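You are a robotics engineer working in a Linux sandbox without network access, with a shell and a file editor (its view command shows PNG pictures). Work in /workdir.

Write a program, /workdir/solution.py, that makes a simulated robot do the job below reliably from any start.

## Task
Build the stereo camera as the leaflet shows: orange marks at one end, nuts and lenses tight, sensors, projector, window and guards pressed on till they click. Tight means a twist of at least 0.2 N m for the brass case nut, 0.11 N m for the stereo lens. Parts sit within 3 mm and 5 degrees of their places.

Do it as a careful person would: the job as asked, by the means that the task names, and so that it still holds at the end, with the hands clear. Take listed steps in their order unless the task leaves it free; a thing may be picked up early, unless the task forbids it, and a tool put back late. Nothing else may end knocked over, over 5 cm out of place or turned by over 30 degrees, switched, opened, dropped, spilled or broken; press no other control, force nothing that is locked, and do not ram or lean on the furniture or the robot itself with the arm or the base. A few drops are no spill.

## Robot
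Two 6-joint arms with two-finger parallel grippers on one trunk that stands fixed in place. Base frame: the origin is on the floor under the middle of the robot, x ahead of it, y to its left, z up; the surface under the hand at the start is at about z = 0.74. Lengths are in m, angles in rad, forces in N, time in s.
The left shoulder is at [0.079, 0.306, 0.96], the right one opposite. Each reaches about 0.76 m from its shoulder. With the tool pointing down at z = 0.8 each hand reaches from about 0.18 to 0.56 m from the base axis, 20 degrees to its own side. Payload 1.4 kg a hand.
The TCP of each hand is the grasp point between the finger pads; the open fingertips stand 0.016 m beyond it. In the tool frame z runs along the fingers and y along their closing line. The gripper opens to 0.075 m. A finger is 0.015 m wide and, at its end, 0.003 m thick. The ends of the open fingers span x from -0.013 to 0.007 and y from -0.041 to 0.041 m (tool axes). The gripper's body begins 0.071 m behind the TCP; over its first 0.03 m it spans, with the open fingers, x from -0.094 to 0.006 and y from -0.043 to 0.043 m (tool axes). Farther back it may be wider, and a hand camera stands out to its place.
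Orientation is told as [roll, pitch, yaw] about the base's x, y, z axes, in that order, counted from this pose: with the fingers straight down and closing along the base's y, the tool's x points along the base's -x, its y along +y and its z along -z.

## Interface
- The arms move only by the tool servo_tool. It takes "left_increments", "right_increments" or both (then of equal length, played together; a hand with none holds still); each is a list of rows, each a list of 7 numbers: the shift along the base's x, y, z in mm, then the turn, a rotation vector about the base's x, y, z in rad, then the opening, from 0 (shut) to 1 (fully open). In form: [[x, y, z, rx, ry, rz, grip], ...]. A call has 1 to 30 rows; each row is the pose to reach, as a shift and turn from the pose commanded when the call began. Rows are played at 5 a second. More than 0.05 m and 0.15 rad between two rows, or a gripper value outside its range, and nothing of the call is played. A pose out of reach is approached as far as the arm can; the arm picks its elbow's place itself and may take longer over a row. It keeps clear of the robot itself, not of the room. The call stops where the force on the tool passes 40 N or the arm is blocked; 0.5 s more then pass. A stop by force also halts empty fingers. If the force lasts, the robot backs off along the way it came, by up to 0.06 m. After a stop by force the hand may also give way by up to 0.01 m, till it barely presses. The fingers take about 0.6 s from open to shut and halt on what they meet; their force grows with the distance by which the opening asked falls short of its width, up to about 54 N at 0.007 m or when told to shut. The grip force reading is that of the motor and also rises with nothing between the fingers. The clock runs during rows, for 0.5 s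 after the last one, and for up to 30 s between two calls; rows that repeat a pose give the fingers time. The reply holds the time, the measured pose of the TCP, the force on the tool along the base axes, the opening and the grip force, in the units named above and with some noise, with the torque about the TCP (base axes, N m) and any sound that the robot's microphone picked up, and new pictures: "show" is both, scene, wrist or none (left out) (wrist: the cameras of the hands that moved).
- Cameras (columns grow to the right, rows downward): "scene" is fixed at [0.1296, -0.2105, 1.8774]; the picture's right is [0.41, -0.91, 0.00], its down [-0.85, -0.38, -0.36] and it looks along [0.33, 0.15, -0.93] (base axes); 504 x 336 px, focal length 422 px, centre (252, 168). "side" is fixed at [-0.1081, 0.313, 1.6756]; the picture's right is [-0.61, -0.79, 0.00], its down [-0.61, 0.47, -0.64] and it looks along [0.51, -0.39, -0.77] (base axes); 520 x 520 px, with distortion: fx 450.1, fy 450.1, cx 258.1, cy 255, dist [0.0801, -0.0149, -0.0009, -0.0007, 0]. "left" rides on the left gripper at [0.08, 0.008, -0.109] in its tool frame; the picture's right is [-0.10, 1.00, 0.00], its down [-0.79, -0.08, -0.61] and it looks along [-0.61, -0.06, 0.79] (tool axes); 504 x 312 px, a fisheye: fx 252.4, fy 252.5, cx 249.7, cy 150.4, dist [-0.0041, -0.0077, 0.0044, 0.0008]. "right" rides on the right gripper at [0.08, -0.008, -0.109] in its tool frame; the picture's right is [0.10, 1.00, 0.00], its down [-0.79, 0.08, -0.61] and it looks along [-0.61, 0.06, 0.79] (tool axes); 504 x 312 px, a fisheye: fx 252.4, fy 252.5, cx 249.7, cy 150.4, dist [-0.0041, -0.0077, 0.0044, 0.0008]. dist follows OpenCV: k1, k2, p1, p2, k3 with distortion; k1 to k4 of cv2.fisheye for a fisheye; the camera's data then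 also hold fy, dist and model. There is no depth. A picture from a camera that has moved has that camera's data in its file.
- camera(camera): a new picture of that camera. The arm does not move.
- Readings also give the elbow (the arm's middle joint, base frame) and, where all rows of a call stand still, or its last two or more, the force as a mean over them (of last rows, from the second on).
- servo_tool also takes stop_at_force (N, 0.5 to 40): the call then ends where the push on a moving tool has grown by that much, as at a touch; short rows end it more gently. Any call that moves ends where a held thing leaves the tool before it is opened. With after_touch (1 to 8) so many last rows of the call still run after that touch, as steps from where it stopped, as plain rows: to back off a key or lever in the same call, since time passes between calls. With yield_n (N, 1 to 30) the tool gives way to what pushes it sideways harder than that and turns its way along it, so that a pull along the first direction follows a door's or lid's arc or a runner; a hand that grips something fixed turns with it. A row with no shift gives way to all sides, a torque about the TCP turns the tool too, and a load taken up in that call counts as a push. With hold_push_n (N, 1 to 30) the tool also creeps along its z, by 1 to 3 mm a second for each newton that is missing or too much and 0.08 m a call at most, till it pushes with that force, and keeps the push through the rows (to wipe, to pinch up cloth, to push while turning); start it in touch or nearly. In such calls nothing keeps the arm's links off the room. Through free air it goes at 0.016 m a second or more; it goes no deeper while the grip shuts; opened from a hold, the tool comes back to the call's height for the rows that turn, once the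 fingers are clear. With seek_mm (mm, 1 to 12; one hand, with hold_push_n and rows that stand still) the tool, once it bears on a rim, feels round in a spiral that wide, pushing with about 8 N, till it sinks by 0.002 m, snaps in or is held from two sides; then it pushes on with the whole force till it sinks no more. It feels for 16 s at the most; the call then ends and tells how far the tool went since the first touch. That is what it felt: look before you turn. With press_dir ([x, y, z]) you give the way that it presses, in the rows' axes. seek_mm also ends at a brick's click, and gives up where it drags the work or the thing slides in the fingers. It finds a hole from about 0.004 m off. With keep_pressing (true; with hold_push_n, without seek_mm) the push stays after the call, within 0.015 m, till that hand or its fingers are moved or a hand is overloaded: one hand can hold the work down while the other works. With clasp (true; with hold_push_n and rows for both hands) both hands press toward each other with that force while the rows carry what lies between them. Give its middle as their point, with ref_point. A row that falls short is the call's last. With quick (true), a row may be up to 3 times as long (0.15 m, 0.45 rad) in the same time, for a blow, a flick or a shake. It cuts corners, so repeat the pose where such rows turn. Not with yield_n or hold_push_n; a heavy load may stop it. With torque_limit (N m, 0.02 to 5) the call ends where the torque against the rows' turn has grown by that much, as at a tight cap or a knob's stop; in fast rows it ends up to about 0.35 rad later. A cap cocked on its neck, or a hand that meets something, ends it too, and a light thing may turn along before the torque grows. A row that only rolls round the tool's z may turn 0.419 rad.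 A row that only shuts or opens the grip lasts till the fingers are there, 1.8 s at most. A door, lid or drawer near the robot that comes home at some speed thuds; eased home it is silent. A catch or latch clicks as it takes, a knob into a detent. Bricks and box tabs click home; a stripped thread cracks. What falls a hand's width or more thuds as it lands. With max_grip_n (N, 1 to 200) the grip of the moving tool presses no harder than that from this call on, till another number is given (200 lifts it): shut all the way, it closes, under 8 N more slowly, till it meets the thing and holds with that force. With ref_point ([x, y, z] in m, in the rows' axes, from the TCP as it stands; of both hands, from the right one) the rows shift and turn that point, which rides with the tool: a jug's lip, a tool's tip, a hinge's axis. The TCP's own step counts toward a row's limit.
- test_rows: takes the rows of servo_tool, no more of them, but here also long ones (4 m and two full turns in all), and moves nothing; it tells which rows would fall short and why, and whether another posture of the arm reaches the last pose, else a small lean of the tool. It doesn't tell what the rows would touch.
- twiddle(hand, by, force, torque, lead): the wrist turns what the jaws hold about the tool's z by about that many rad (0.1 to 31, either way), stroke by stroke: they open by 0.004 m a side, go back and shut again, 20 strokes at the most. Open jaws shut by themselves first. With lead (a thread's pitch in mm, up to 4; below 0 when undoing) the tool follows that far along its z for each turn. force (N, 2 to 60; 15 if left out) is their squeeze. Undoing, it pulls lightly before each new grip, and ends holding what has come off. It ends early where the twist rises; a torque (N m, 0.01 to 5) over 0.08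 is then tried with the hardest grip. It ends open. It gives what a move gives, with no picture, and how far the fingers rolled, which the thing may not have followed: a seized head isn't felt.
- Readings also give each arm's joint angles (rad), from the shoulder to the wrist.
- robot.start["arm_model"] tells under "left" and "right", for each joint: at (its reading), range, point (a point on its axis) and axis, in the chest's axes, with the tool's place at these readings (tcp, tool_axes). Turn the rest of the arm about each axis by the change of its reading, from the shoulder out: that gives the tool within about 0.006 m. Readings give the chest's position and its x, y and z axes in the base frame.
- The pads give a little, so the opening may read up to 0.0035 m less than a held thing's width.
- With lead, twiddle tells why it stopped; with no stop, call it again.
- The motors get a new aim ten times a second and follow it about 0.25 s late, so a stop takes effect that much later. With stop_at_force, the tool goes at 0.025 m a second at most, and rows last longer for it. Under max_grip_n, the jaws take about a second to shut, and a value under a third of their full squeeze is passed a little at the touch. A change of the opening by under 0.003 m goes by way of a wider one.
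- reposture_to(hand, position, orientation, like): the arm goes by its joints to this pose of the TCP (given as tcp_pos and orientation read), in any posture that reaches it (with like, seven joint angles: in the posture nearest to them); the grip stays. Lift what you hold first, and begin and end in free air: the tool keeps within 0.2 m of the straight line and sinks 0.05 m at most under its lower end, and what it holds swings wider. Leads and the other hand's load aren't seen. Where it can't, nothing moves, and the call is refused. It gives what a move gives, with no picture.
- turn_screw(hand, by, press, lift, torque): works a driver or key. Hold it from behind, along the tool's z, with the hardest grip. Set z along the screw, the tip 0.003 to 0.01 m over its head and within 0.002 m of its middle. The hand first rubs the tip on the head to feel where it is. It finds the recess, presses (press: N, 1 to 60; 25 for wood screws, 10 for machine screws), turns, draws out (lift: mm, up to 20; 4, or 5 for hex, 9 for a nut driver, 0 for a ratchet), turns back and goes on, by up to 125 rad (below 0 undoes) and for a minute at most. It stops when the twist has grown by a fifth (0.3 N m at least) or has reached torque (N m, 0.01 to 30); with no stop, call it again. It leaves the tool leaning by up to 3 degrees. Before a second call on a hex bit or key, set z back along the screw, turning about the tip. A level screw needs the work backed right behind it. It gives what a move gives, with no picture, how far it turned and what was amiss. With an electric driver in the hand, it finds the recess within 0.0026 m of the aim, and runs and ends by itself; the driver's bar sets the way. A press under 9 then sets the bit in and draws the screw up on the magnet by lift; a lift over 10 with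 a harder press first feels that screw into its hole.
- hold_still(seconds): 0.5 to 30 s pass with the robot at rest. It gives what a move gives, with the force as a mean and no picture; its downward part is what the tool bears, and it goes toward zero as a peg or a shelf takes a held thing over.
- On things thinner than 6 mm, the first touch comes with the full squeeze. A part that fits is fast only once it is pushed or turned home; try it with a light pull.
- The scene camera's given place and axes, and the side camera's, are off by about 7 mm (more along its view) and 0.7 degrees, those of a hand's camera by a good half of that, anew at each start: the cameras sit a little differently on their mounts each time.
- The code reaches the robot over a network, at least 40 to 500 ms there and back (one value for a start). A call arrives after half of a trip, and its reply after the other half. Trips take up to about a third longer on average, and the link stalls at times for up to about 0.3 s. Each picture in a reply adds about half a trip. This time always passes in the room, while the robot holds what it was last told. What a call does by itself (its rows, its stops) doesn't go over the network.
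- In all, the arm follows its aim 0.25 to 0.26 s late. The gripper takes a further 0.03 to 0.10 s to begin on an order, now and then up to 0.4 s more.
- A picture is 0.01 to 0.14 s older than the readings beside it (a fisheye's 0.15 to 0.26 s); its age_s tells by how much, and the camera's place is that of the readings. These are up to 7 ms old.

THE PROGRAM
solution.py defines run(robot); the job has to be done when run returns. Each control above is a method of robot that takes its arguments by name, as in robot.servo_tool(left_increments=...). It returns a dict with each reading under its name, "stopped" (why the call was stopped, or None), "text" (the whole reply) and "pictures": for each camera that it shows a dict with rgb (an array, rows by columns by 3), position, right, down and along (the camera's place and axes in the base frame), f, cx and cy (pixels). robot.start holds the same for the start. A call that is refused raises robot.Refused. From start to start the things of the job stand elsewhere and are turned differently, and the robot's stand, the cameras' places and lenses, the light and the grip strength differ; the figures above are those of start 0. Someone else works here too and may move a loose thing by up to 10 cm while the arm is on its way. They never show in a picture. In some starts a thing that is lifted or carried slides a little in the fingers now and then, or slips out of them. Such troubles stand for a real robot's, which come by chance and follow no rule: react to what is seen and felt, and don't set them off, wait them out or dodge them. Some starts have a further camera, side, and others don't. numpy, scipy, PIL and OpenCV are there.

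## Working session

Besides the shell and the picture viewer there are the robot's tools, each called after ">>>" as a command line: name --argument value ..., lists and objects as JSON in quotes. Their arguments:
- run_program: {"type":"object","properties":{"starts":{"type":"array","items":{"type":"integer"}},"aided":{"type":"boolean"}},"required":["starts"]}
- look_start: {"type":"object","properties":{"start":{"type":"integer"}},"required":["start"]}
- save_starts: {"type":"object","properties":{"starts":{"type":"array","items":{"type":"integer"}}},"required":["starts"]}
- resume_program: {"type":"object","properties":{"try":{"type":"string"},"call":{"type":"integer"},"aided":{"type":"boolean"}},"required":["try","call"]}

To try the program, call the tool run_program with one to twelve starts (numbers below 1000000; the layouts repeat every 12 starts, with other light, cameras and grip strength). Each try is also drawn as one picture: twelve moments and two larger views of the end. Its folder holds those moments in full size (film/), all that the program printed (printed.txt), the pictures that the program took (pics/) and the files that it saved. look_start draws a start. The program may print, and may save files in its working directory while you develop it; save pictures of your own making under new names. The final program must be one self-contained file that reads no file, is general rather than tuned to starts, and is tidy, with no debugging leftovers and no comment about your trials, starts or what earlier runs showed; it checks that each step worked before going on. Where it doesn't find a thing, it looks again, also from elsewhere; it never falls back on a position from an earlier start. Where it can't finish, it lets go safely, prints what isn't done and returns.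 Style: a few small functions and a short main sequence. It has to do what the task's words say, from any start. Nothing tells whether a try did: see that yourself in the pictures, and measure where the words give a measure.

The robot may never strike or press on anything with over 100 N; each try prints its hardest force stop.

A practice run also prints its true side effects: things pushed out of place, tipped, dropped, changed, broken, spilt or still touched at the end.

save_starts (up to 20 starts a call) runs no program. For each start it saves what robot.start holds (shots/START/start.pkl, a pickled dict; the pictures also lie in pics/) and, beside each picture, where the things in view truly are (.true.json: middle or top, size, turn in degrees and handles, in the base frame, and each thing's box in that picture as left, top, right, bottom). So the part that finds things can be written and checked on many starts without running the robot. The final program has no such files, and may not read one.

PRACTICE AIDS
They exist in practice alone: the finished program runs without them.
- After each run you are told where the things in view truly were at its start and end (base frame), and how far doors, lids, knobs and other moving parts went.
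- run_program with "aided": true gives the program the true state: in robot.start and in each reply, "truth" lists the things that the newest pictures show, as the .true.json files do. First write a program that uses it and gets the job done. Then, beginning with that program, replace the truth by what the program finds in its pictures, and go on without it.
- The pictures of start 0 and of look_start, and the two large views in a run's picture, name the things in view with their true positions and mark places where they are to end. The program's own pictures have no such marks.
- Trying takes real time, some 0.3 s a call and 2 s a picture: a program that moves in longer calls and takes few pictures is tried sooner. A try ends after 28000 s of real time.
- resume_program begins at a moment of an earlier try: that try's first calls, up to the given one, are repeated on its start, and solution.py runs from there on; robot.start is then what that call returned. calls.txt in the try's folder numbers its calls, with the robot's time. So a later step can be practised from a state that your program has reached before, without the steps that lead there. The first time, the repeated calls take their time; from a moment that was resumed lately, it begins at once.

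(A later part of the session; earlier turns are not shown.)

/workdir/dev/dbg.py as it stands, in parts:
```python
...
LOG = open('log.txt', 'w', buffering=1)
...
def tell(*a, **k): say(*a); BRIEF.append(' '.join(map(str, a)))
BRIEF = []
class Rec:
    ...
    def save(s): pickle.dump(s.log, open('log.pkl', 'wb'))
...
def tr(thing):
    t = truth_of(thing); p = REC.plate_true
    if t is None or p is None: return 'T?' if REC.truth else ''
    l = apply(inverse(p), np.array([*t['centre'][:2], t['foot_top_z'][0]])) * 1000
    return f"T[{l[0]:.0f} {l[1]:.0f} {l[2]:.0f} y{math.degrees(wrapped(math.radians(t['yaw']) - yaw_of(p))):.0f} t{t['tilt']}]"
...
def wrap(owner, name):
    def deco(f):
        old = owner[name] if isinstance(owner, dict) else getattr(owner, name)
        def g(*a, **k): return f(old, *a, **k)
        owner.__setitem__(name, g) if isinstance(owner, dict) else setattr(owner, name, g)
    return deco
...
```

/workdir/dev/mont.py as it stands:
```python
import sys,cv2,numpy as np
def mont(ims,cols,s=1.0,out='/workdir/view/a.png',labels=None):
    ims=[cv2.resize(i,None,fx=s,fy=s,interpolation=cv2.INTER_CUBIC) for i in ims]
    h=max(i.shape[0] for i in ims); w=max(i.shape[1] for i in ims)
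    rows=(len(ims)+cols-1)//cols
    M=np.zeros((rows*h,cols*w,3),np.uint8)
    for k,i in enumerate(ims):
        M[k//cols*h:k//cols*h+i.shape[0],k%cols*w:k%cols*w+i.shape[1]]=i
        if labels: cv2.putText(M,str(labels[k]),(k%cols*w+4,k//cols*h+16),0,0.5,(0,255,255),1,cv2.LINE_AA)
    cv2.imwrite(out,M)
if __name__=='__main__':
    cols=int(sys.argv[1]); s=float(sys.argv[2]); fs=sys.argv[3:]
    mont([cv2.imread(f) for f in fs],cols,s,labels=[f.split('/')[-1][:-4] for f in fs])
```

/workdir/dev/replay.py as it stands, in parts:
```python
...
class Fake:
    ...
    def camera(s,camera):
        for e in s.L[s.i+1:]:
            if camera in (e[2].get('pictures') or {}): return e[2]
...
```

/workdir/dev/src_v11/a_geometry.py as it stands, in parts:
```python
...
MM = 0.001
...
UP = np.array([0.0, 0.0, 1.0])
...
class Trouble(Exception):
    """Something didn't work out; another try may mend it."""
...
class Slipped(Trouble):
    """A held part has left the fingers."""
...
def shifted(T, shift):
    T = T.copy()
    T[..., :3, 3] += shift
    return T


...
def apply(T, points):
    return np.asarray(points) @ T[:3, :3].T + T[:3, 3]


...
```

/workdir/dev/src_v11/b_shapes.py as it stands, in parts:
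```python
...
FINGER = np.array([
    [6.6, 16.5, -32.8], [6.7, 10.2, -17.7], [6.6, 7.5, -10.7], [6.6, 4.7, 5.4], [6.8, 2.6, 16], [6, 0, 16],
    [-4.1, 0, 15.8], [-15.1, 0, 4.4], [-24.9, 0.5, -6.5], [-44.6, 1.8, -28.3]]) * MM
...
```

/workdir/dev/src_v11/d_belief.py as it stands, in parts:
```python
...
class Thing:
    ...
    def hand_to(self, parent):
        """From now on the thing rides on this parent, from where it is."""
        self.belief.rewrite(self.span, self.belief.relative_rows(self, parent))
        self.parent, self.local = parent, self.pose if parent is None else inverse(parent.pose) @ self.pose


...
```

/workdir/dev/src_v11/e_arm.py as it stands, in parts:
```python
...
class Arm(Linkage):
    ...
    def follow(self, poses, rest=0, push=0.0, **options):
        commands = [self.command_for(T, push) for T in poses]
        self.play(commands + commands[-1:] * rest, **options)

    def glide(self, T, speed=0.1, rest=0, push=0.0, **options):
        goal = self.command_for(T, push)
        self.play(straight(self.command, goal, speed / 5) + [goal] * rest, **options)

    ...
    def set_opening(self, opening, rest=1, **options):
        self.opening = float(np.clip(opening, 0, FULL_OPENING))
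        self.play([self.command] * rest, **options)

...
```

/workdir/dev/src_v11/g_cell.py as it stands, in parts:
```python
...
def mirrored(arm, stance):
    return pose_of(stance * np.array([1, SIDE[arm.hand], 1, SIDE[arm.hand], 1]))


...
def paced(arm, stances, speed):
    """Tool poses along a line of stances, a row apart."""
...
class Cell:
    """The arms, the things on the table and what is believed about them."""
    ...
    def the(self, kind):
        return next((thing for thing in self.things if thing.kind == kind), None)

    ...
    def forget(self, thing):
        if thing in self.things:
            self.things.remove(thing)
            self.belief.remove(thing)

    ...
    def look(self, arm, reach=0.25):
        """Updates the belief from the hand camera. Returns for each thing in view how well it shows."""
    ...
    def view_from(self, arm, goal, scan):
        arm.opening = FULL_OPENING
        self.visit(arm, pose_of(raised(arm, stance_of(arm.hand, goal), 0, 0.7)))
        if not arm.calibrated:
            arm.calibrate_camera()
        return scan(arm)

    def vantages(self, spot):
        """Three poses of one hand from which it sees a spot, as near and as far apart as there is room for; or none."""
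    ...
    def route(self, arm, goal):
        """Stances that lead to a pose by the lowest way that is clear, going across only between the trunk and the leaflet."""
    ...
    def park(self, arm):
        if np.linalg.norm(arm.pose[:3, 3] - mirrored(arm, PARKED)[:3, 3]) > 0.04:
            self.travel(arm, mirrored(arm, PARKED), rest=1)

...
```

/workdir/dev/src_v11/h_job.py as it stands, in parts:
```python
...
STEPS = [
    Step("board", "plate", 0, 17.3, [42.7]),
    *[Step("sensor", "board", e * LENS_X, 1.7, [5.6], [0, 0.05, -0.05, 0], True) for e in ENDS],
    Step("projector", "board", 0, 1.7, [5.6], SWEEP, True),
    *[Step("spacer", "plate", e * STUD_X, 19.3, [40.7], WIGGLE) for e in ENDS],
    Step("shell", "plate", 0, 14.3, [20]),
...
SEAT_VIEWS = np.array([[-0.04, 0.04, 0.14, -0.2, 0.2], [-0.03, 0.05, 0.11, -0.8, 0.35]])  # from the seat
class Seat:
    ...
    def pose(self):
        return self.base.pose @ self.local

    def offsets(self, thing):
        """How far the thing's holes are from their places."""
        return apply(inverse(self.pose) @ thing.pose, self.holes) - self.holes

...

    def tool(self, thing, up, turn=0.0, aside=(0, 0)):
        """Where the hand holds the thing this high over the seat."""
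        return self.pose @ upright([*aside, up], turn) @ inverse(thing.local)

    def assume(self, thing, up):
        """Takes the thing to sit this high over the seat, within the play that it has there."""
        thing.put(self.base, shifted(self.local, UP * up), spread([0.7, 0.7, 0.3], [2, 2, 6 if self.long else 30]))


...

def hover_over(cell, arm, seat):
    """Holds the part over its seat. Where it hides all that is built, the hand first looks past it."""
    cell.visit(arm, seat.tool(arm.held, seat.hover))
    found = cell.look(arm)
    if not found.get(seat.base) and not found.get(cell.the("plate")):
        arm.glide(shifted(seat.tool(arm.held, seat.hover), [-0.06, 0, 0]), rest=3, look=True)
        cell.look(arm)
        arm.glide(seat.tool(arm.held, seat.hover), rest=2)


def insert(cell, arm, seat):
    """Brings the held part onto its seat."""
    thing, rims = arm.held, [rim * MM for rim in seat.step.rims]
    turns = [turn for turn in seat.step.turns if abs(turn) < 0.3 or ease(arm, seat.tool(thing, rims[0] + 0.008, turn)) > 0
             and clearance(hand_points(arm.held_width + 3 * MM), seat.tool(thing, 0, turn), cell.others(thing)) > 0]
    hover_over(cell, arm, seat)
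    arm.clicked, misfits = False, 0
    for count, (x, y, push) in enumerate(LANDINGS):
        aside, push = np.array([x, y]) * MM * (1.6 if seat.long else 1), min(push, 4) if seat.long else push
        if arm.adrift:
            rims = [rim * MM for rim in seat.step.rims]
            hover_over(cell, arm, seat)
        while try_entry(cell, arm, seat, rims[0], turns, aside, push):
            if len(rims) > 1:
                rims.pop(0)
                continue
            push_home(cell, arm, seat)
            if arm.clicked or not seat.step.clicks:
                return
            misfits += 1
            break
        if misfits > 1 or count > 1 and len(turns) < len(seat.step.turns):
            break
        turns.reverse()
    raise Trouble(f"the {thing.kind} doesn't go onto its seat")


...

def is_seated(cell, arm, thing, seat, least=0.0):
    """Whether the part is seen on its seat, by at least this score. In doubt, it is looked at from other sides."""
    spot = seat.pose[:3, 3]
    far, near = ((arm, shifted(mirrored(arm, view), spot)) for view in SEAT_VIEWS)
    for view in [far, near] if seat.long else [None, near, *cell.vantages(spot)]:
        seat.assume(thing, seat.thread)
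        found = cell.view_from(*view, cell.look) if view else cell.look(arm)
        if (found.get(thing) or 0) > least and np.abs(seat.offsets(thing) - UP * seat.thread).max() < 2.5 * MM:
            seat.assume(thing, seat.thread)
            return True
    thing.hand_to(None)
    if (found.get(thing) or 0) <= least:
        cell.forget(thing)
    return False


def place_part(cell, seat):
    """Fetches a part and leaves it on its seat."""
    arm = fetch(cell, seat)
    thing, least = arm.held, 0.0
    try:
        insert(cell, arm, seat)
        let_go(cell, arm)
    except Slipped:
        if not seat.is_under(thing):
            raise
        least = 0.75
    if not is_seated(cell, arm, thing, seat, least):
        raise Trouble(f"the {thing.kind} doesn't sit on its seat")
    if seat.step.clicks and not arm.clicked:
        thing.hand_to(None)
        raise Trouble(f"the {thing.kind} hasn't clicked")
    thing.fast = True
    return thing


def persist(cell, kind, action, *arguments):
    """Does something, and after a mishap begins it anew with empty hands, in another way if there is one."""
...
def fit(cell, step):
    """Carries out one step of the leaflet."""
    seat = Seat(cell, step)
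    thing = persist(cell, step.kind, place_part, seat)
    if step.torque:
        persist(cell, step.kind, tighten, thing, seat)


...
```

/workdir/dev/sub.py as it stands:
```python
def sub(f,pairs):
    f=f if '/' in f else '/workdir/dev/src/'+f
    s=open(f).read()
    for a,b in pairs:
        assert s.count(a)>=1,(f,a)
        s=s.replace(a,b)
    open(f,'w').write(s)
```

View /tmp/a.png

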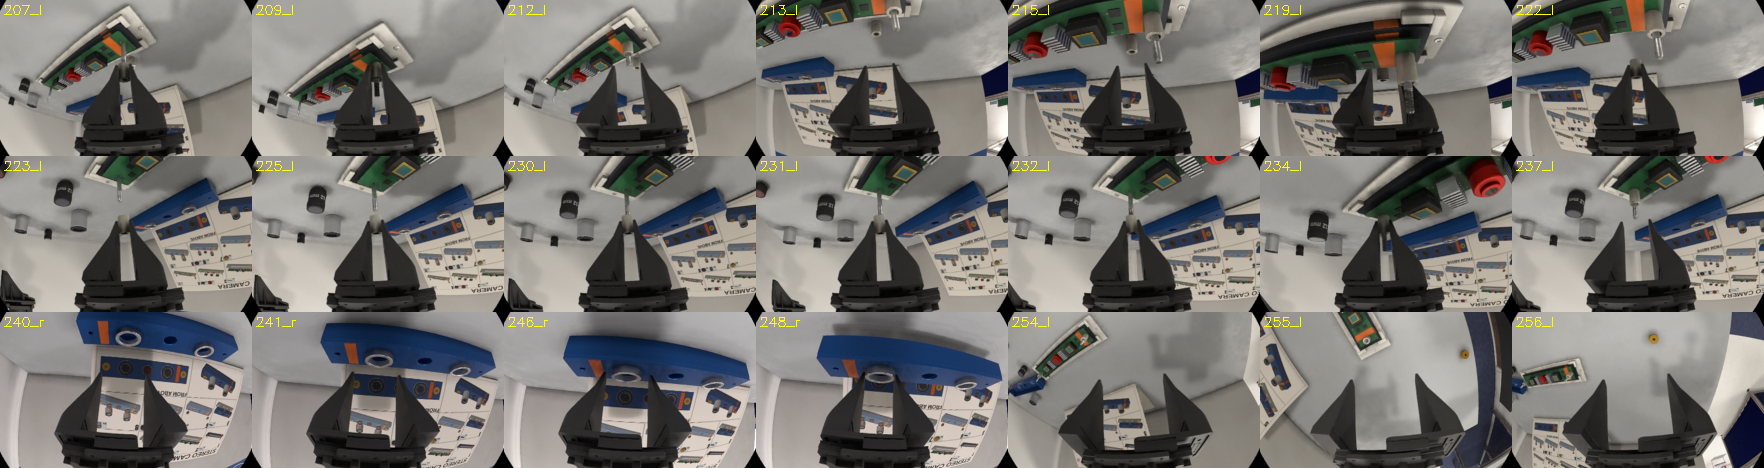

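View /tmp/b.png

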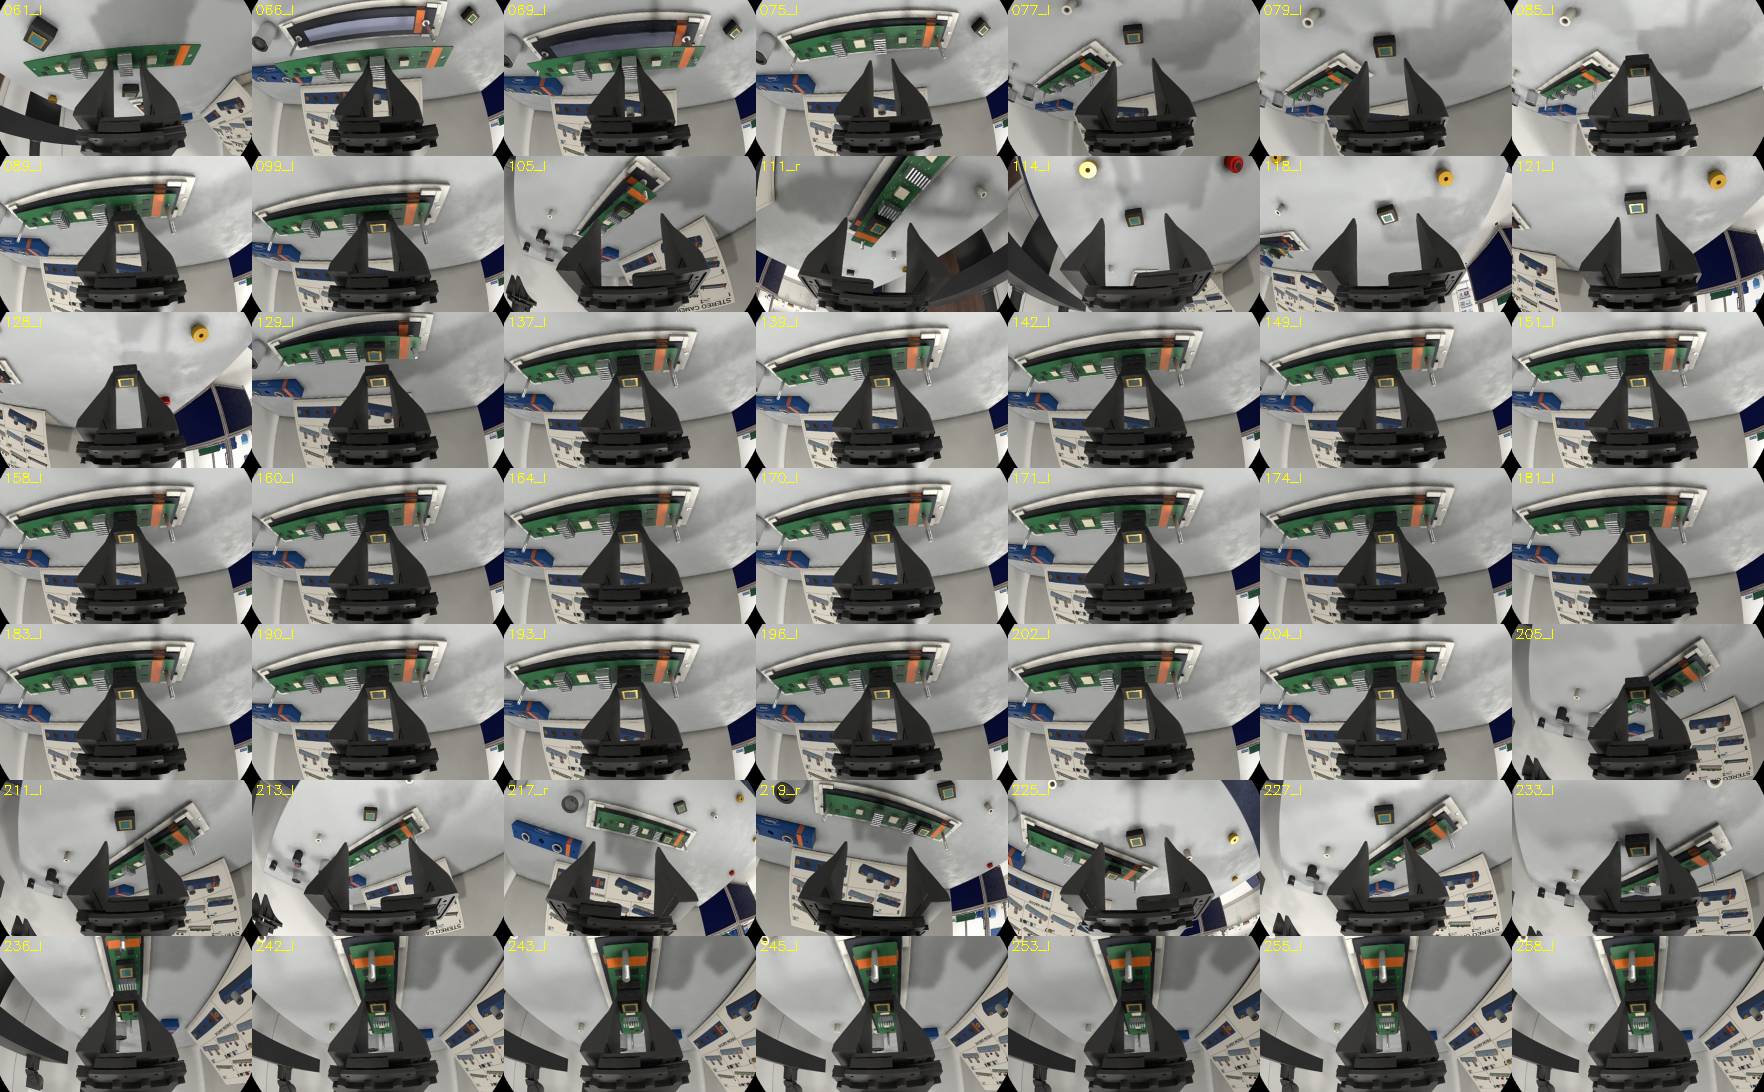

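```bash
cd /workdir && ls runs/038_start3610/pics | grep png | awk -F_ '$1>=85 && $1<=140' | tr '\n' ' '; sed -n 80,112p runs/038_start3610/calls.txt | tr '\n' ';'; echo; sed -n 228,245p runs/038_start3603/calls.txt | tr '\n' ';'
python - <<'E'
import cv2,glob,numpy as np
fs=[f for f in sorted(glob.glob('/workdir/runs/038_start3610/pics/*.png')) if 96<=int(f.split('/')[-1][:3])<=113 or int(f.split('/')[-1][:3]) in (129,131,137)]
ims=[]
for f in fs[:12]:
    im=cv2.imread(f); cv2.putText(im,f.split('/')[-1][:5],(3,14),0,.5,(0,255,255),1); ims.append(im)
while len(ims)%3: ims.append(np.zeros_like(ims[0]))
cv2.imwrite('/tmp/a.png',np.vstack([np.hstack(ims[i:i+3]) for i in range(0,len(ims),3)]))
E
sed -n 80,200p dev/dbg.py; cat dev/lg.sh
```

```text
085_left.png 087_left.png 089_left.png 098_left.png 099_left.png 104_left.png 105_left.png 108_right.png 111_right.png 112_right.png 114_left.png 117_left.png 118_left.png 120_left.png 121_left.png 125_left.png 128_left.png 129_left.png 131_left.png 137_left.png 138_left.png 139_left.png 140_left.png 80 205.8 s servo_tool;81 210.0 s servo_tool;82 214.9 s servo_tool;83 221.9 s servo_tool;84 223.2 s servo_tool;85 228.2 s servo_tool;86 232.5 s servo_tool;87 238.1 s servo_tool;88 245.0 s servo_tool;89 246.3 s servo_tool;90 251.1 s servo_tool;91 256.9 s servo_tool;92 258.9 s servo_tool;93 260.0 s servo_tool;94 260.9 s servo_tool;95 262.1 s servo_tool;96 263.4 s servo_tool;97 264.9 s servo_tool;98 266.8 s servo_tool;99 272.1 s servo_tool;100 273.5 s servo_tool;101 274.9 s servo_tool;102 276.0 s servo_tool;103 276.9 s servo_tool;104 277.9 s servo_tool;105 278.9 s servo_tool;106 281.0 s servo_tool;107 282.3 s servo_tool;108 283.9 s servo_tool;109 285.2 s servo_tool;110 286.3 s servo_tool;111 287.7 s servo_tool;112 288.8 s servo_tool;
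228 652.0 s servo_tool;229 657.0 s servo_tool;230 661.3 s servo_tool;231 666.6 s servo_tool;232 670.9 s servo_tool;233 679.8 s servo_tool;234 681.0 s servo_tool;235 685.5 s servo_tool;236 690.1 s servo_tool;237 696.7 s servo_tool;238 701.0 s servo_tool;239 709.9 s servo_tool;240 711.7 s servo_tool;241 716.2 s servo_tool;242 721.4 s servo_tool;243 728.9 s servo_tool;244 733.6 s servo_tool;245 738.4 s servo_tool;    REC.note(inspect=dict(at=at, spot=spot, fallen=ORACLE.get('kind', '---'), result=tuple(r), truth=t, oracle=oracle))
    wrong = t and (t['name'].split()[-1] != r.kind or abs(t['tilt'] - math.degrees(lean_of(r.pose))) > 30 and not (r.kind == 'spacer' and t['tilt'] > 150))
    off = '' if oracle is None else f' off{math.degrees(math.acos(np.clip(oracle[:3, 2] @ r.pose[:3, 2], -1, 1))):.0f}'
    say('INSPECT', spot.round(3).tolist(), r.kind, round(math.degrees(lean_of(r.pose))), f'q{r.quality:.2f}', t and (t['name'], t['tilt']), off)
    BRIEF.append(f"(i {r.kind[:3]}{'/' * round(lean_of(r.pose) / 1.57)}{r.quality * 100:.0f}" + (f" WRONG {t['name'].split()[-1][:3]}{t['tilt']}" if wrong else '' if t or not REC.truth else ' none') + off + ')')
    return r
ORACLE = {}
@wrap(Cell, 'forget')
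def _(old, cell, thing):
    if thing in cell.things: say('forget', bel(thing), sys._getframe(2).f_code.co_name)
    old(cell, thing)
@wrap(Cell, 'get_bearings')
def _(old, cell):
    old(cell); n = collections.Counter(t.kind for t in cell.things)
    tell(f'found@{REC.clock:.0f}s', {k: n[k] for k in COUNTS if n[k] != COUNTS[k]} or 'all')
@wrap(Arm, 'calibrate_camera')
def _(old, arm): old(arm); say('calibrate', arm.hand, arm.calibrated, round(MATCHES[0].score, 2))
@wrap(G, 'pick_up')
def _(old, cell, c):
    FOCUS[0] = c.thing; say('PICK', bel(c.thing), c.arm.hand, f'merit {c.merit:.2f} grip x{c.grip.x*1000:.0f}'); old(cell, c); say('picked', state(c.arm), bel(c.thing)); BRIEF.append(c.thing.kind[:3] + ':' + c.arm.hand[0])
@wrap(G, 'set_down')
def _(old, cell, arm, place): say('SET DOWN', place[:2, 3].round(3).tolist(), round(math.degrees(yaw_of(place)))); BRIEF.append('>' + '/' * round(lean_of(place) / 1.57)); old(cell, arm, place)
@wrap(G, 'try_entry')
def _(old, cell, arm, seat, *a): r = old(cell, arm, seat, *a); say('entry', r, a[-2] * 1000, a[-1]); BRIEF[-1] += '+' if r else '-'; return r
@wrap(G, 'push_home')
def _(old, cell, arm, seat): old(cell, arm, seat); r = not seat.step.clicks and seat.height(arm.held) < seat.thread + (3.5 if seat.long else 2.2) * MM; say('home', r, 'click' * arm.clicked); BRIEF[-1] += 'c' if arm.clicked else 'h' if r else 'x'
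@wrap(G, 'is_seated')
def _(old, cell, arm, thing, *a): r = old(cell, arm, thing, *a); say('SEATED', r, bel(thing)); BRIEF[-1] += '' if r else '?'; return r
@wrap(G, 'screw_down')
def _(old, cell, thing, *a): r = old(cell, thing, *a); say('SCREWED', round(r, 2), bel(thing)); BRIEF[-1] += f' T{r:.1f}'; return r
@wrap(Trouble, '__init__')
def _(old, e, *a): old(e, *a); tell(f'<#{len(REC.log)-1} {a[0]}>')
@wrap(G, 'run')
def _(old, robot):
    global REC
    REC = Rec(robot); t0 = time.time()
    try: old(REC)
    except BaseException: traceback.print_exc(file=LOG); raise
    finally: REC.save(); print(' '.join(BRIEF)[:1500], f'| {REC.clock:.0f}s, wall {time.time()-t0:.0f}, cpu {time.process_time():.0f}')
#!/bin/bash
# lg.sh run from to [grep -v pattern]
awk -v a=$2 -v b=$3 '{n=substr($1,2)+0} n>=a && n<=b' /workdir/runs/$1*/log.txt | grep -v "${4:-^$}" | sed 's/   look / /; s/\[ */[/g; s/  */ /g' | cut -c1-${W:-230}
```

View /tmp/a.png

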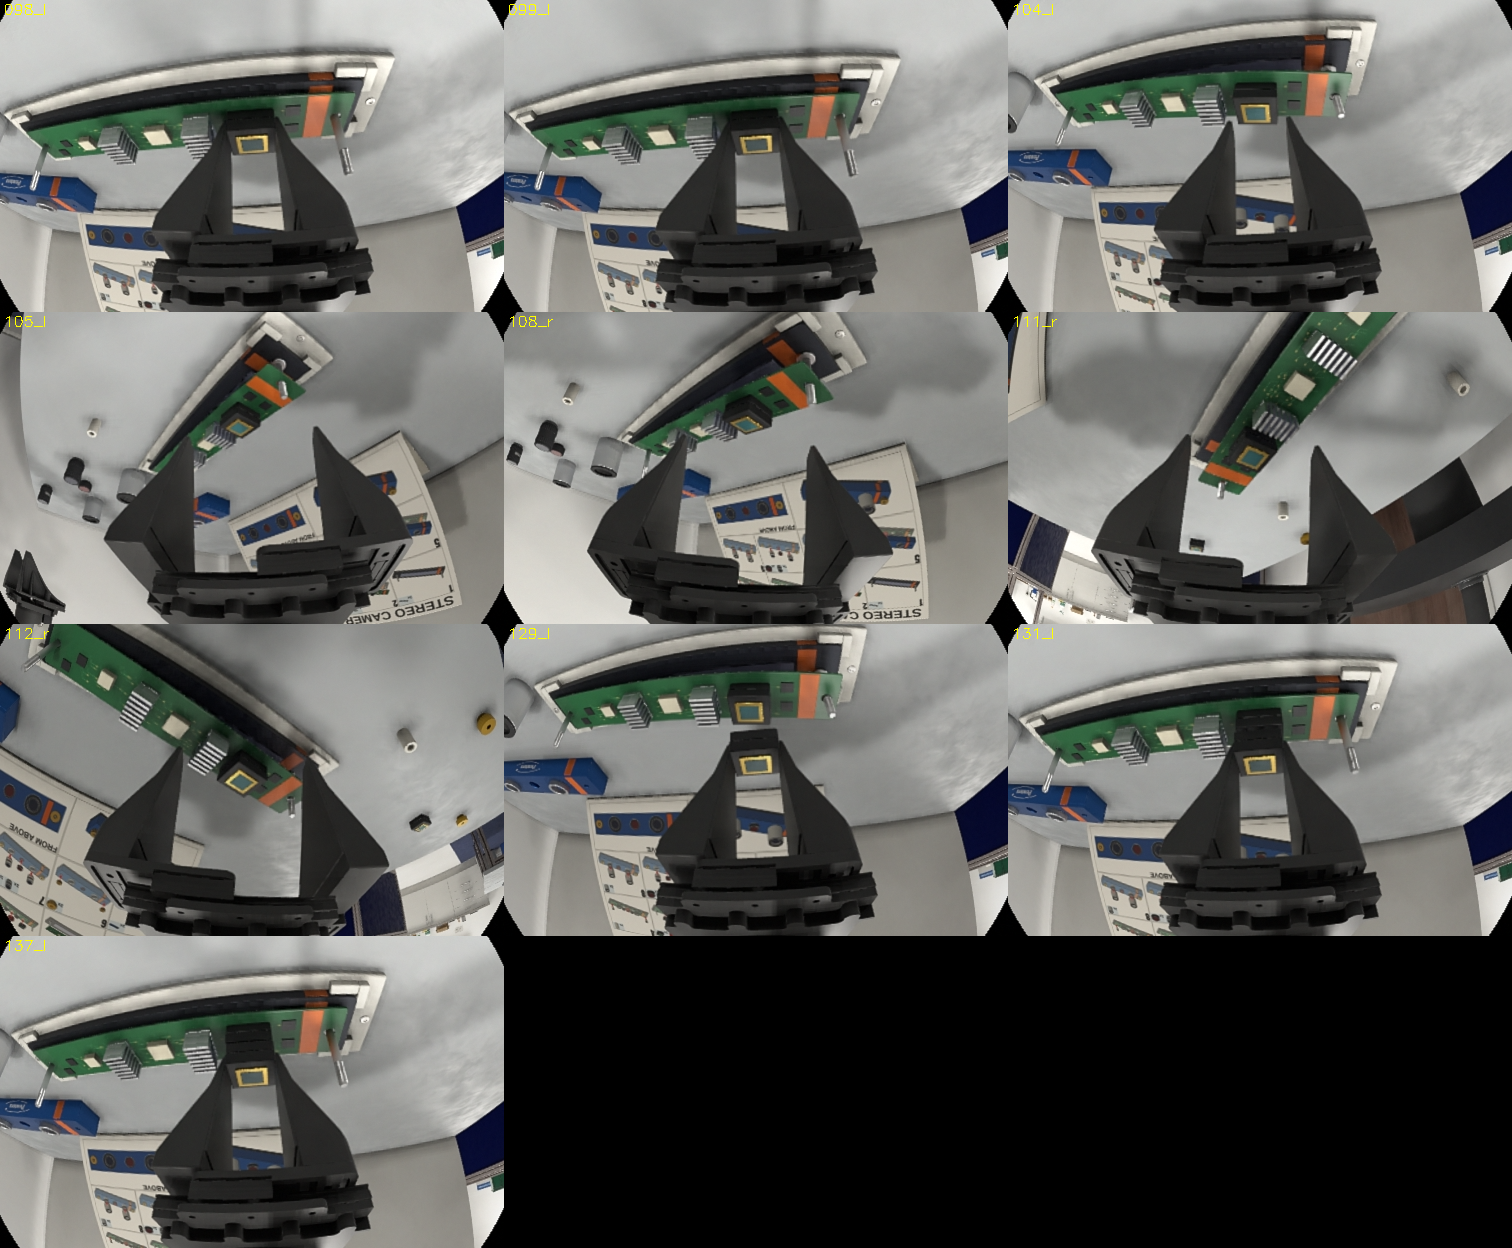

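```bash
cd /workdir && cat dev/drop.py; echo ------; cat dev/tumble.py | head -40; echo ------; cat dev/sub.py; echo -----; cat dev/core.py | head -30; nproc
```

```text
# ======== fault injection: the test opens the fingers during a carry, to exercise the recovery
DROPS = {}
@wrap(G, 'hover_over')
def _(old, cell, arm, seat):
    if not DROPS:
        rng = np.random.default_rng(int(abs(np.sum(REC.start['left_tcp_pos']) * 1e4 + REC.start['pictures']['left']['rgb'].sum())))
        DROPS.update({k: rng.random() for k in rng.permutation(['sensor', 'projector', 'spacer', 'nut', 'lens', 'window', 'guard', 'shell', 'board'])[:4]}, none=0)
    if seat.step.kind in DROPS:
        r = DROPS.pop(seat.step.kind); thing = arm.held
        poses = list(paced(arm, cell.route(arm, seat.tool(thing, seat.hover)), 0.12))
        k = min(len(poses) - 2, 5 + int(r * 1000) % 4); tip = r < 0.6 and not seat.long
        if tip:
            s = stance_of(arm.hand, poses[2]); s[2] += 0.01; s2 = s.copy(); s2[4] += 0.75
            arm.follow(paced(arm, [stance_of(arm.hand, arm.pose), s, s2], 0.12), rest=1); rest = [pose_of(s2)] * 3
        else:
            arm.follow(poses[:k]); rest = poses[k:k + 3]
        tell(f'[DROP {thing.kind} {"tipped" * tip}]')
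        arm.opening = min(0.075, arm.width + 0.02); arm.follow(rest, rest=1)
        arm.opening = 0; arm.follow([shifted(arm.pose, UP * 0.02)], rest=3)
    old(cell, arm, seat)
------

# ======== experiment: lay each kind of small part down, turn it upside down, lose it, and set it up again
class Tumble(Holds):
    def __init__(s, arms, thing, obstacles):
        s.thing, s.obstacles = thing, obstacles
        s.ways = list(itertools.product(arms, [FallenGrip(thing.kind)], FALLEN_TILTS))
        s.first, s.taking = s.rate(thing.pose[None], 10 * MM, obstacles)
def turn_to(cell, thing, k):
    holds = Tumble(cell.arms, thing, cell.others(thing))
    if k is None: place = way_up(cell, holds)
    else:
        goals = cell.free_places(thing, range(0, 360, 30) if k == 1 else [0], k, 0.05)
        last = holds.rate(goals, 12 * MM, holds.obstacles)[0]; value = np.minimum(holds.first, last).max(0)
        place = goals[np.argmax(np.minimum(value, 0.5) - holds.detour(goals) + 0.1 * RNG.random(len(goals)))]
    carry = holds.carry(*holds.rate_place(place))
    if carry.merit < 0: raise Trouble('no way')
    pick_up(cell, carry); set_down(cell, carry.arm, place); ORACLE.update(kind=thing.kind, pose=thing.pose.copy())
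def body(robot):
    global RNG
    RNG = np.random.default_rng(int(robot.start['pictures']['left']['rgb'].sum()))
    cell = Cell(robot); persist(cell, 'plate', Cell.get_bearings); loose = cell.loose
    for kind in RNG.permutation(['sensor', 'projector', 'spacer', 'nut', 'lens', 'window', 'guard']).tolist():
        try:
            cell.loose = loose; ORACLE.clear(); BRIEF.append('\n' + kind)
            thing = max(cell.loose(kind), key=lambda t: Tumble(cell.arms, t, cell.others(t)).first.max())
            rest = [t.middle for t in cell.loose(kind) if t is not thing]
            cell.loose = lambda k: [t for t in loose(k) if all(math.dist(t.middle, m) > 0.02 for m in rest)]
            for k in (1, 2)[:1 if kind == 'spacer' else 2]:
                cell.inspect(thing.middle); old = thing
                thing = min(cell.small_parts(), key=lambda t: math.dist(t.middle, old.middle))
                if thing.kind != kind or thing.pose[:3, 2] @ old.pose[:3, 2] < 0.5 or math.dist(thing.middle, old.middle) > .02:
                    if math.dist(thing.middle, old.middle) < .02: cell.forget(thing)
                    thing = cell.add(kind, old.pose, 3, 50)
                turn_to(cell, thing, k)
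            cell.forget(thing); cell.fallen.add(kind); BRIEF.append(f'LOST@{REC.clock:.0f}')
            for _ in range(5):
                cell.find(kind); thing = cell.loose(kind)[0]
                if not thing.quarters: break
                try: turn_to(cell, thing, None)
                except Moved: free_hands(cell)
------
def sub(f,pairs):
    f=f if '/' in f else '/workdir/dev/src/'+f
    s=open(f).read()
    for a,b in pairs:
        assert s.count(a)>=1,(f,a)
        s=s.replace(a,b)
    open(f,'w').write(s)
-----
import glob
for _f in sorted(glob.glob('/workdir/dev/src/[a-y]_*.py')): exec(compile(open(_f).read(),_f,'exec'))
import pickle,sys
sys.path.insert(0,'/workdir/dev')
from mont import mont
np.set_printoptions(precision=2,suppress=True,linewidth=200)
def draw(pic,ms,s=2):
    im=cv2.resize(pic.rgb[...,::-1].copy(),None,fx=s,fy=s,interpolation=cv2.INTER_CUBIC)
    for m in ms:
        if not hasattr(m,'pixels'): continue
        for u,g in zip(m.pixels,m.agrees): cv2.circle(im,tuple(((u+.5)*s*16-8).round().astype(int)),12,(0,255,0) if g else (0,0,255),-1,cv2.LINE_AA,4)
    c,_=cv2.findContours(cv2.resize(pic.hidden,None,fx=s,fy=s),cv2.RETR_LIST,cv2.CHAIN_APPROX_NONE);cv2.drawContours(im,c,-1,(255,128,0),1)
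    return im
def Tof(o,h): return pose(Rotation.from_euler('xyz',o[h+'_orientation']).as_matrix()@TOOL_DOWN,o[h+'_tcp_pos'])
def camT(p):
    U,_,V=np.linalg.svd(np.array([p['right'],p['down'],p['along']],float).T);return pose(U@V,p['position'])
def truthT(t): return upright([*t['centre'][:2],t['foot_top_z'][0]],math.radians(t['yaw']))
class LazyPic(dict):
    def __missing__(s,k):
        if k=='rgb': return cv2.imread(s['file'])[...,::-1].copy()
        raise KeyError(k)
def load(run):
    run=glob.glob(f'/workdir/runs/{run}*')[0]; L=pickle.load(open(run+'/log.pkl','rb'))
    for cam in ('left','right','scene','side'):
        fs=sorted(glob.glob(f'{run}/pics/*_{cam}.png'),key=lambda f:int(f.split('/')[-1].split('_')[0]))
        es=[e[2]['pictures'] for e in L if cam in (e[2].get('pictures') or {})]
        if len(fs)!=len(es): print('count differs',cam,len(fs),len(es))
        for p,f in zip(es[::-1],fs[::-1]): p[cam]=LazyPic(p[cam],file=f)
    return L
def commands(L):
2
```

```bash
cd /workdir && python - <<'E'
import cv2,glob,numpy as np
fs=[f for f in sorted(glob.glob('/workdir/runs/038_start3603/pics/*right.png')) if 258<=int(f.split('/')[-1][:3])<=285]
print([f.split('/')[-1][:3] for f in fs])
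ims=[]
for f in fs[:6]:
    im=cv2.imread(f); cv2.putText(im,f.split('/')[-1][:5],(3,14),0,.5,(0,255,255),1); ims.append(im)
cv2.imwrite('/tmp/a.png',np.vstack([np.hstack(ims[i:i+3]) for i in range(0,len(ims),3)]))
E
sed -n 186,206p runs/038_start3603/calls.txt | tr '\n' ';'
```

```text
['260', '261', '262', '263', '271', '272', '273', '275', '284']
186 493.6 s servo_tool;187 495.3 s servo_tool;188 496.6 s servo_tool;189 497.9 s servo_tool;190 500.3 s servo_tool;191 502.5 s servo_tool;192 505.0 s servo_tool;193 507.5 s servo_tool;194 509.6 s servo_tool;195 511.5 s servo_tool;196 513.2 s servo_tool;197 515.3 s servo_tool;198 525.6 s servo_tool;199 530.1 s servo_tool;200 532.6 s servo_tool;201 534.1 s servo_tool;202 535.4 s servo_tool;203 536.6 s servo_tool;204 538.1 s servo_tool;205 539.8 s servo_tool;206 541.7 s servo_tool;
```

View /tmp/a.png

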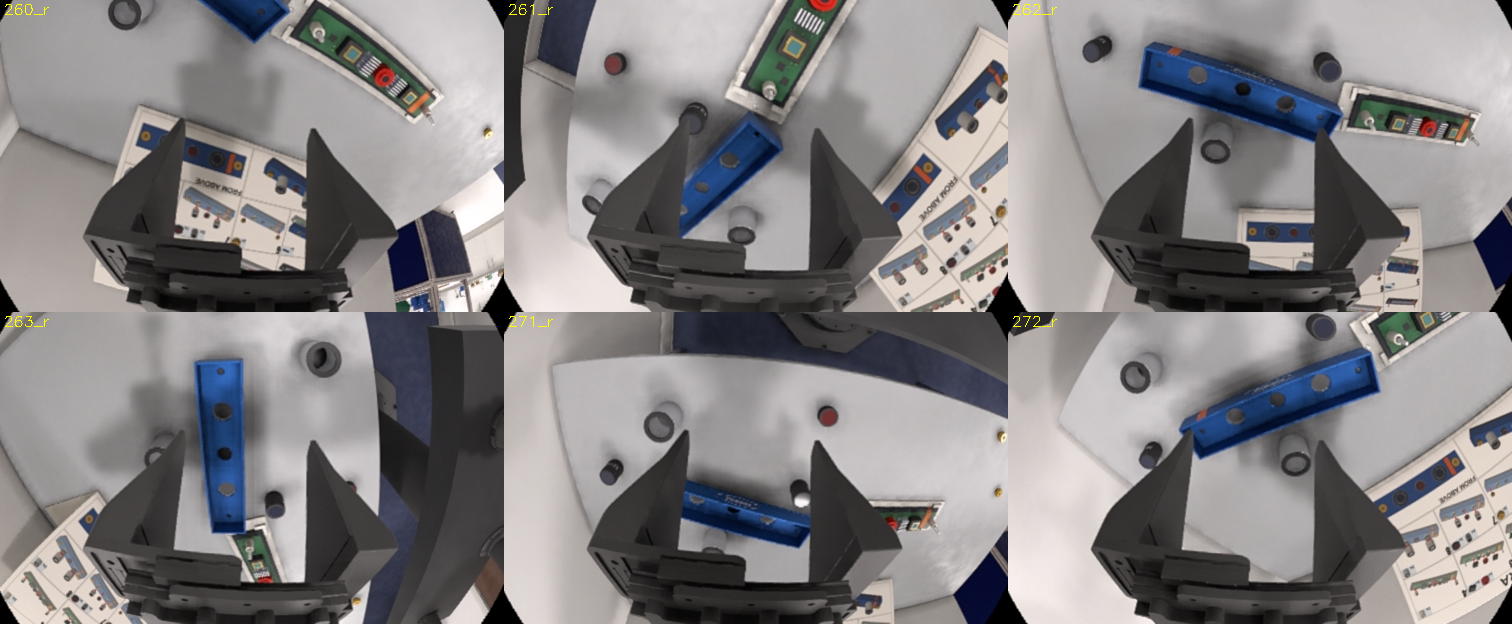

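```bash
cd /workdir && python - <<'E'
import sys; sys.path.insert(0,'dev')
from sub import sub
sub('h_job.py',[
('''    hover_over(cell, arm, seat)
    arm.clicked, misfits = False, 0
''','''    arm.clicked, misfits = False, 0
    hover_over(cell, arm, seat)
'''),
('''def is_seated(cell, arm, thing, seat, least=0.0):
    """Whether the part is seen on its seat, by at least this score. In doubt, it is looked at from other sides."""
    spot = seat.pose[:3, 3]
    far, near = ((arm, shifted(mirrored(arm, view), spot)) for view in SEAT_VIEWS)
    for view in [far, near] if seat.long else [None, near, *cell.vantages(spot)]:
        seat.assume(thing, seat.thread)
        found = cell.view_from(*view, cell.look) if view else cell.look(arm)
        if (found.get(thing) or 0) > least and np.abs(seat.offsets(thing) - UP * seat.thread).max() < 2.5 * MM:
            seat.assume(thing, seat.thread)
            return True
    thing.hand_to(None)
    if (found.get(thing) or 0) <= least:
        cell.forget(thing)
    return False
''','''def is_seated(cell, arm, thing, seat, least=0.0):
    """Whether the part is seen on its seat, by at least this score. In doubt, it is looked at from other sides."""
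    spot = seat.pose[:3, 3]
    far, near = ((arm, shifted(mirrored(arm, view), spot)) for view in SEAT_VIEWS)
    for view in [far, near] if seat.long else [None, near, *cell.vantages(spot)]:
        seat.assume(thing, seat.thread)
        found = cell.view_from(*view, cell.look) if view else cell.look(arm)
        if (found.get(thing) or 0) > least and seat.bears(thing):
            seat.assume(thing, seat.thread)
            return True
    thing.hand_to(None)
    if (found.get(thing) or 0) <= least:
        cell.forget(thing)
    return False


def keep_down(cell, arm, thing, seat):
    """Leaving a part that has clicked, the fingers may draw the loose board up its studs. Shut, they press it back."""
    for _ in range(3):
        seat.assume(thing, 0)
        if cell.look(arm).get(thing) and seat.bears(thing) or seat.base.kind != "board":
            break
        on_top = shifted(arm.pose, apply(seat.pose, UP * thing.model.height) - apply(arm.pose, FINGER[5]))
        arm.set_opening(4 * MM, 2)
        arm.glide(on_top, speed=0.03, push=4, rest=3)
        arm.glide(shifted(on_top, UP * 0.04), rest=3, look=True)
    seat.assume(thing, 0)
'''),
('''    def tool(self, thing, up, turn=0.0, aside=(0, 0)):
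''','''    def bears(self, thing):
        return np.abs(self.offsets(thing) - UP * self.thread).max() < 2.5 * MM

    def tool(self, thing, up, turn=0.0, aside=(0, 0)):
'''),
('''    if not is_seated(cell, arm, thing, seat, least):
        raise Trouble(f"the {thing.kind} doesn't sit on its seat")
    if seat.step.clicks and not arm.clicked:
''','''    if seat.step.clicks and arm.clicked:
        keep_down(cell, arm, thing, seat)
    elif not is_seated(cell, arm, thing, seat, least):
        raise Trouble(f"the {thing.kind} doesn't sit on its seat")
    elif seat.step.clicks:
'''),
])
E
cat > dev/x5.py <<'E'

# ======== experiment: cock the board after the clicks; then let the long parts go in mid carry
@wrap(G, 'keep_down')
def _(old, cell, arm, thing, seat):
    n = len(REC.log); old(cell, arm, thing, seat); tell(f'(kd {len(REC.log) - n} {tr(thing)} {tr(seat.base)})')
@wrap(G, 'let_go')
def _(old, cell, arm):
    if arm.clicked and arm.held.kind in ('sensor', 'projector'):
        arm.glide(shifted(arm.pose, UP * 0.02), speed=0.03, rest=2)
        thing = arm.held; arm.held = None; thing.hand_to(None); arm.set_opening(arm.width + 0.005, 3)
        arm.glide(shifted(arm.pose, UP * 0.03), rest=3, look=True); tell(f'[cocked {tr(cell.the("board"))}]')
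    else: old(cell, arm)
class Done(Exception): pass
RNG = [None]; NDROP = [0]
@wrap(Cell, 'visit')
def _(old, cell, arm, goal):
    if arm.held and arm.held.kind == KIND[0] and sys._getframe(2).f_code.co_name in ('hover_over', 'set_down'):
        thing = arm.held
        poses = list(paced(arm, cell.route(arm, goal), 0.12)); k = int(len(poses) * (0.25 + 0.7 * RNG[0].random()))
        arm.follow(poses[:k]); rest = poses[k:k + 3]; NDROP[0] += 1
        arm.held = None; arm.opening = min(0.075, arm.width + 0.02); arm.follow(rest, rest=1); cell.forget(thing)
        cell.park(arm); o = REC.camera(camera='scene'); t = [t for t in o['truth'] if t['name'].endswith(thing.kind)]
        tell(f'[DROP#{len(REC.log)-1} w{arm.held_width*1000:.0f} {k}/{len(poses)}', [(t['tilt'], t['foot_top_z']) for t in t], ']')
        if not t or t[0]['tilt'] > 4 or NDROP[0] >= 4: raise Done()
        raise Slipped('test')
    old(cell, arm, goal)
KIND = ['shell']
def body(robot):
    RNG[0] = np.random.default_rng(int(robot.start['pictures']['left']['rgb'].sum()))
    cell = Cell(robot); persist(cell, 'plate', Cell.get_bearings)
    mode = MODE(cell)
    try:
        if mode == 'cock':
            for step in STEPS[:4]: fit(cell, step)
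        KIND[0] = 'board' if mode == 'board' else 'shell'
        fit(cell, STEPS[0 if mode == 'board' else 6])
    except (Done, Trouble): pass
def MODE(cell):
    p = cell.the('plate').position; return ('cock' if abs(p[0] - 0.475) < 0.02 and abs(p[1] + 0.07) < 0.02 or p[0] > 0.56 else 'board' if p[1] > 0.06 or p[0] < 0.45 else 'shell')
def run(robot):
    global REC
    REC = Rec(robot); t0 = time.time()
    try: body(REC)
    except BaseException: traceback.print_exc(file=LOG); raise
    finally: REC.save(); print(' '.join(BRIEF)[:1200], f'| {REC.clock:.0f}s')
E
dev/mk.sh dev/x5.py
```

```text
(no output)
```

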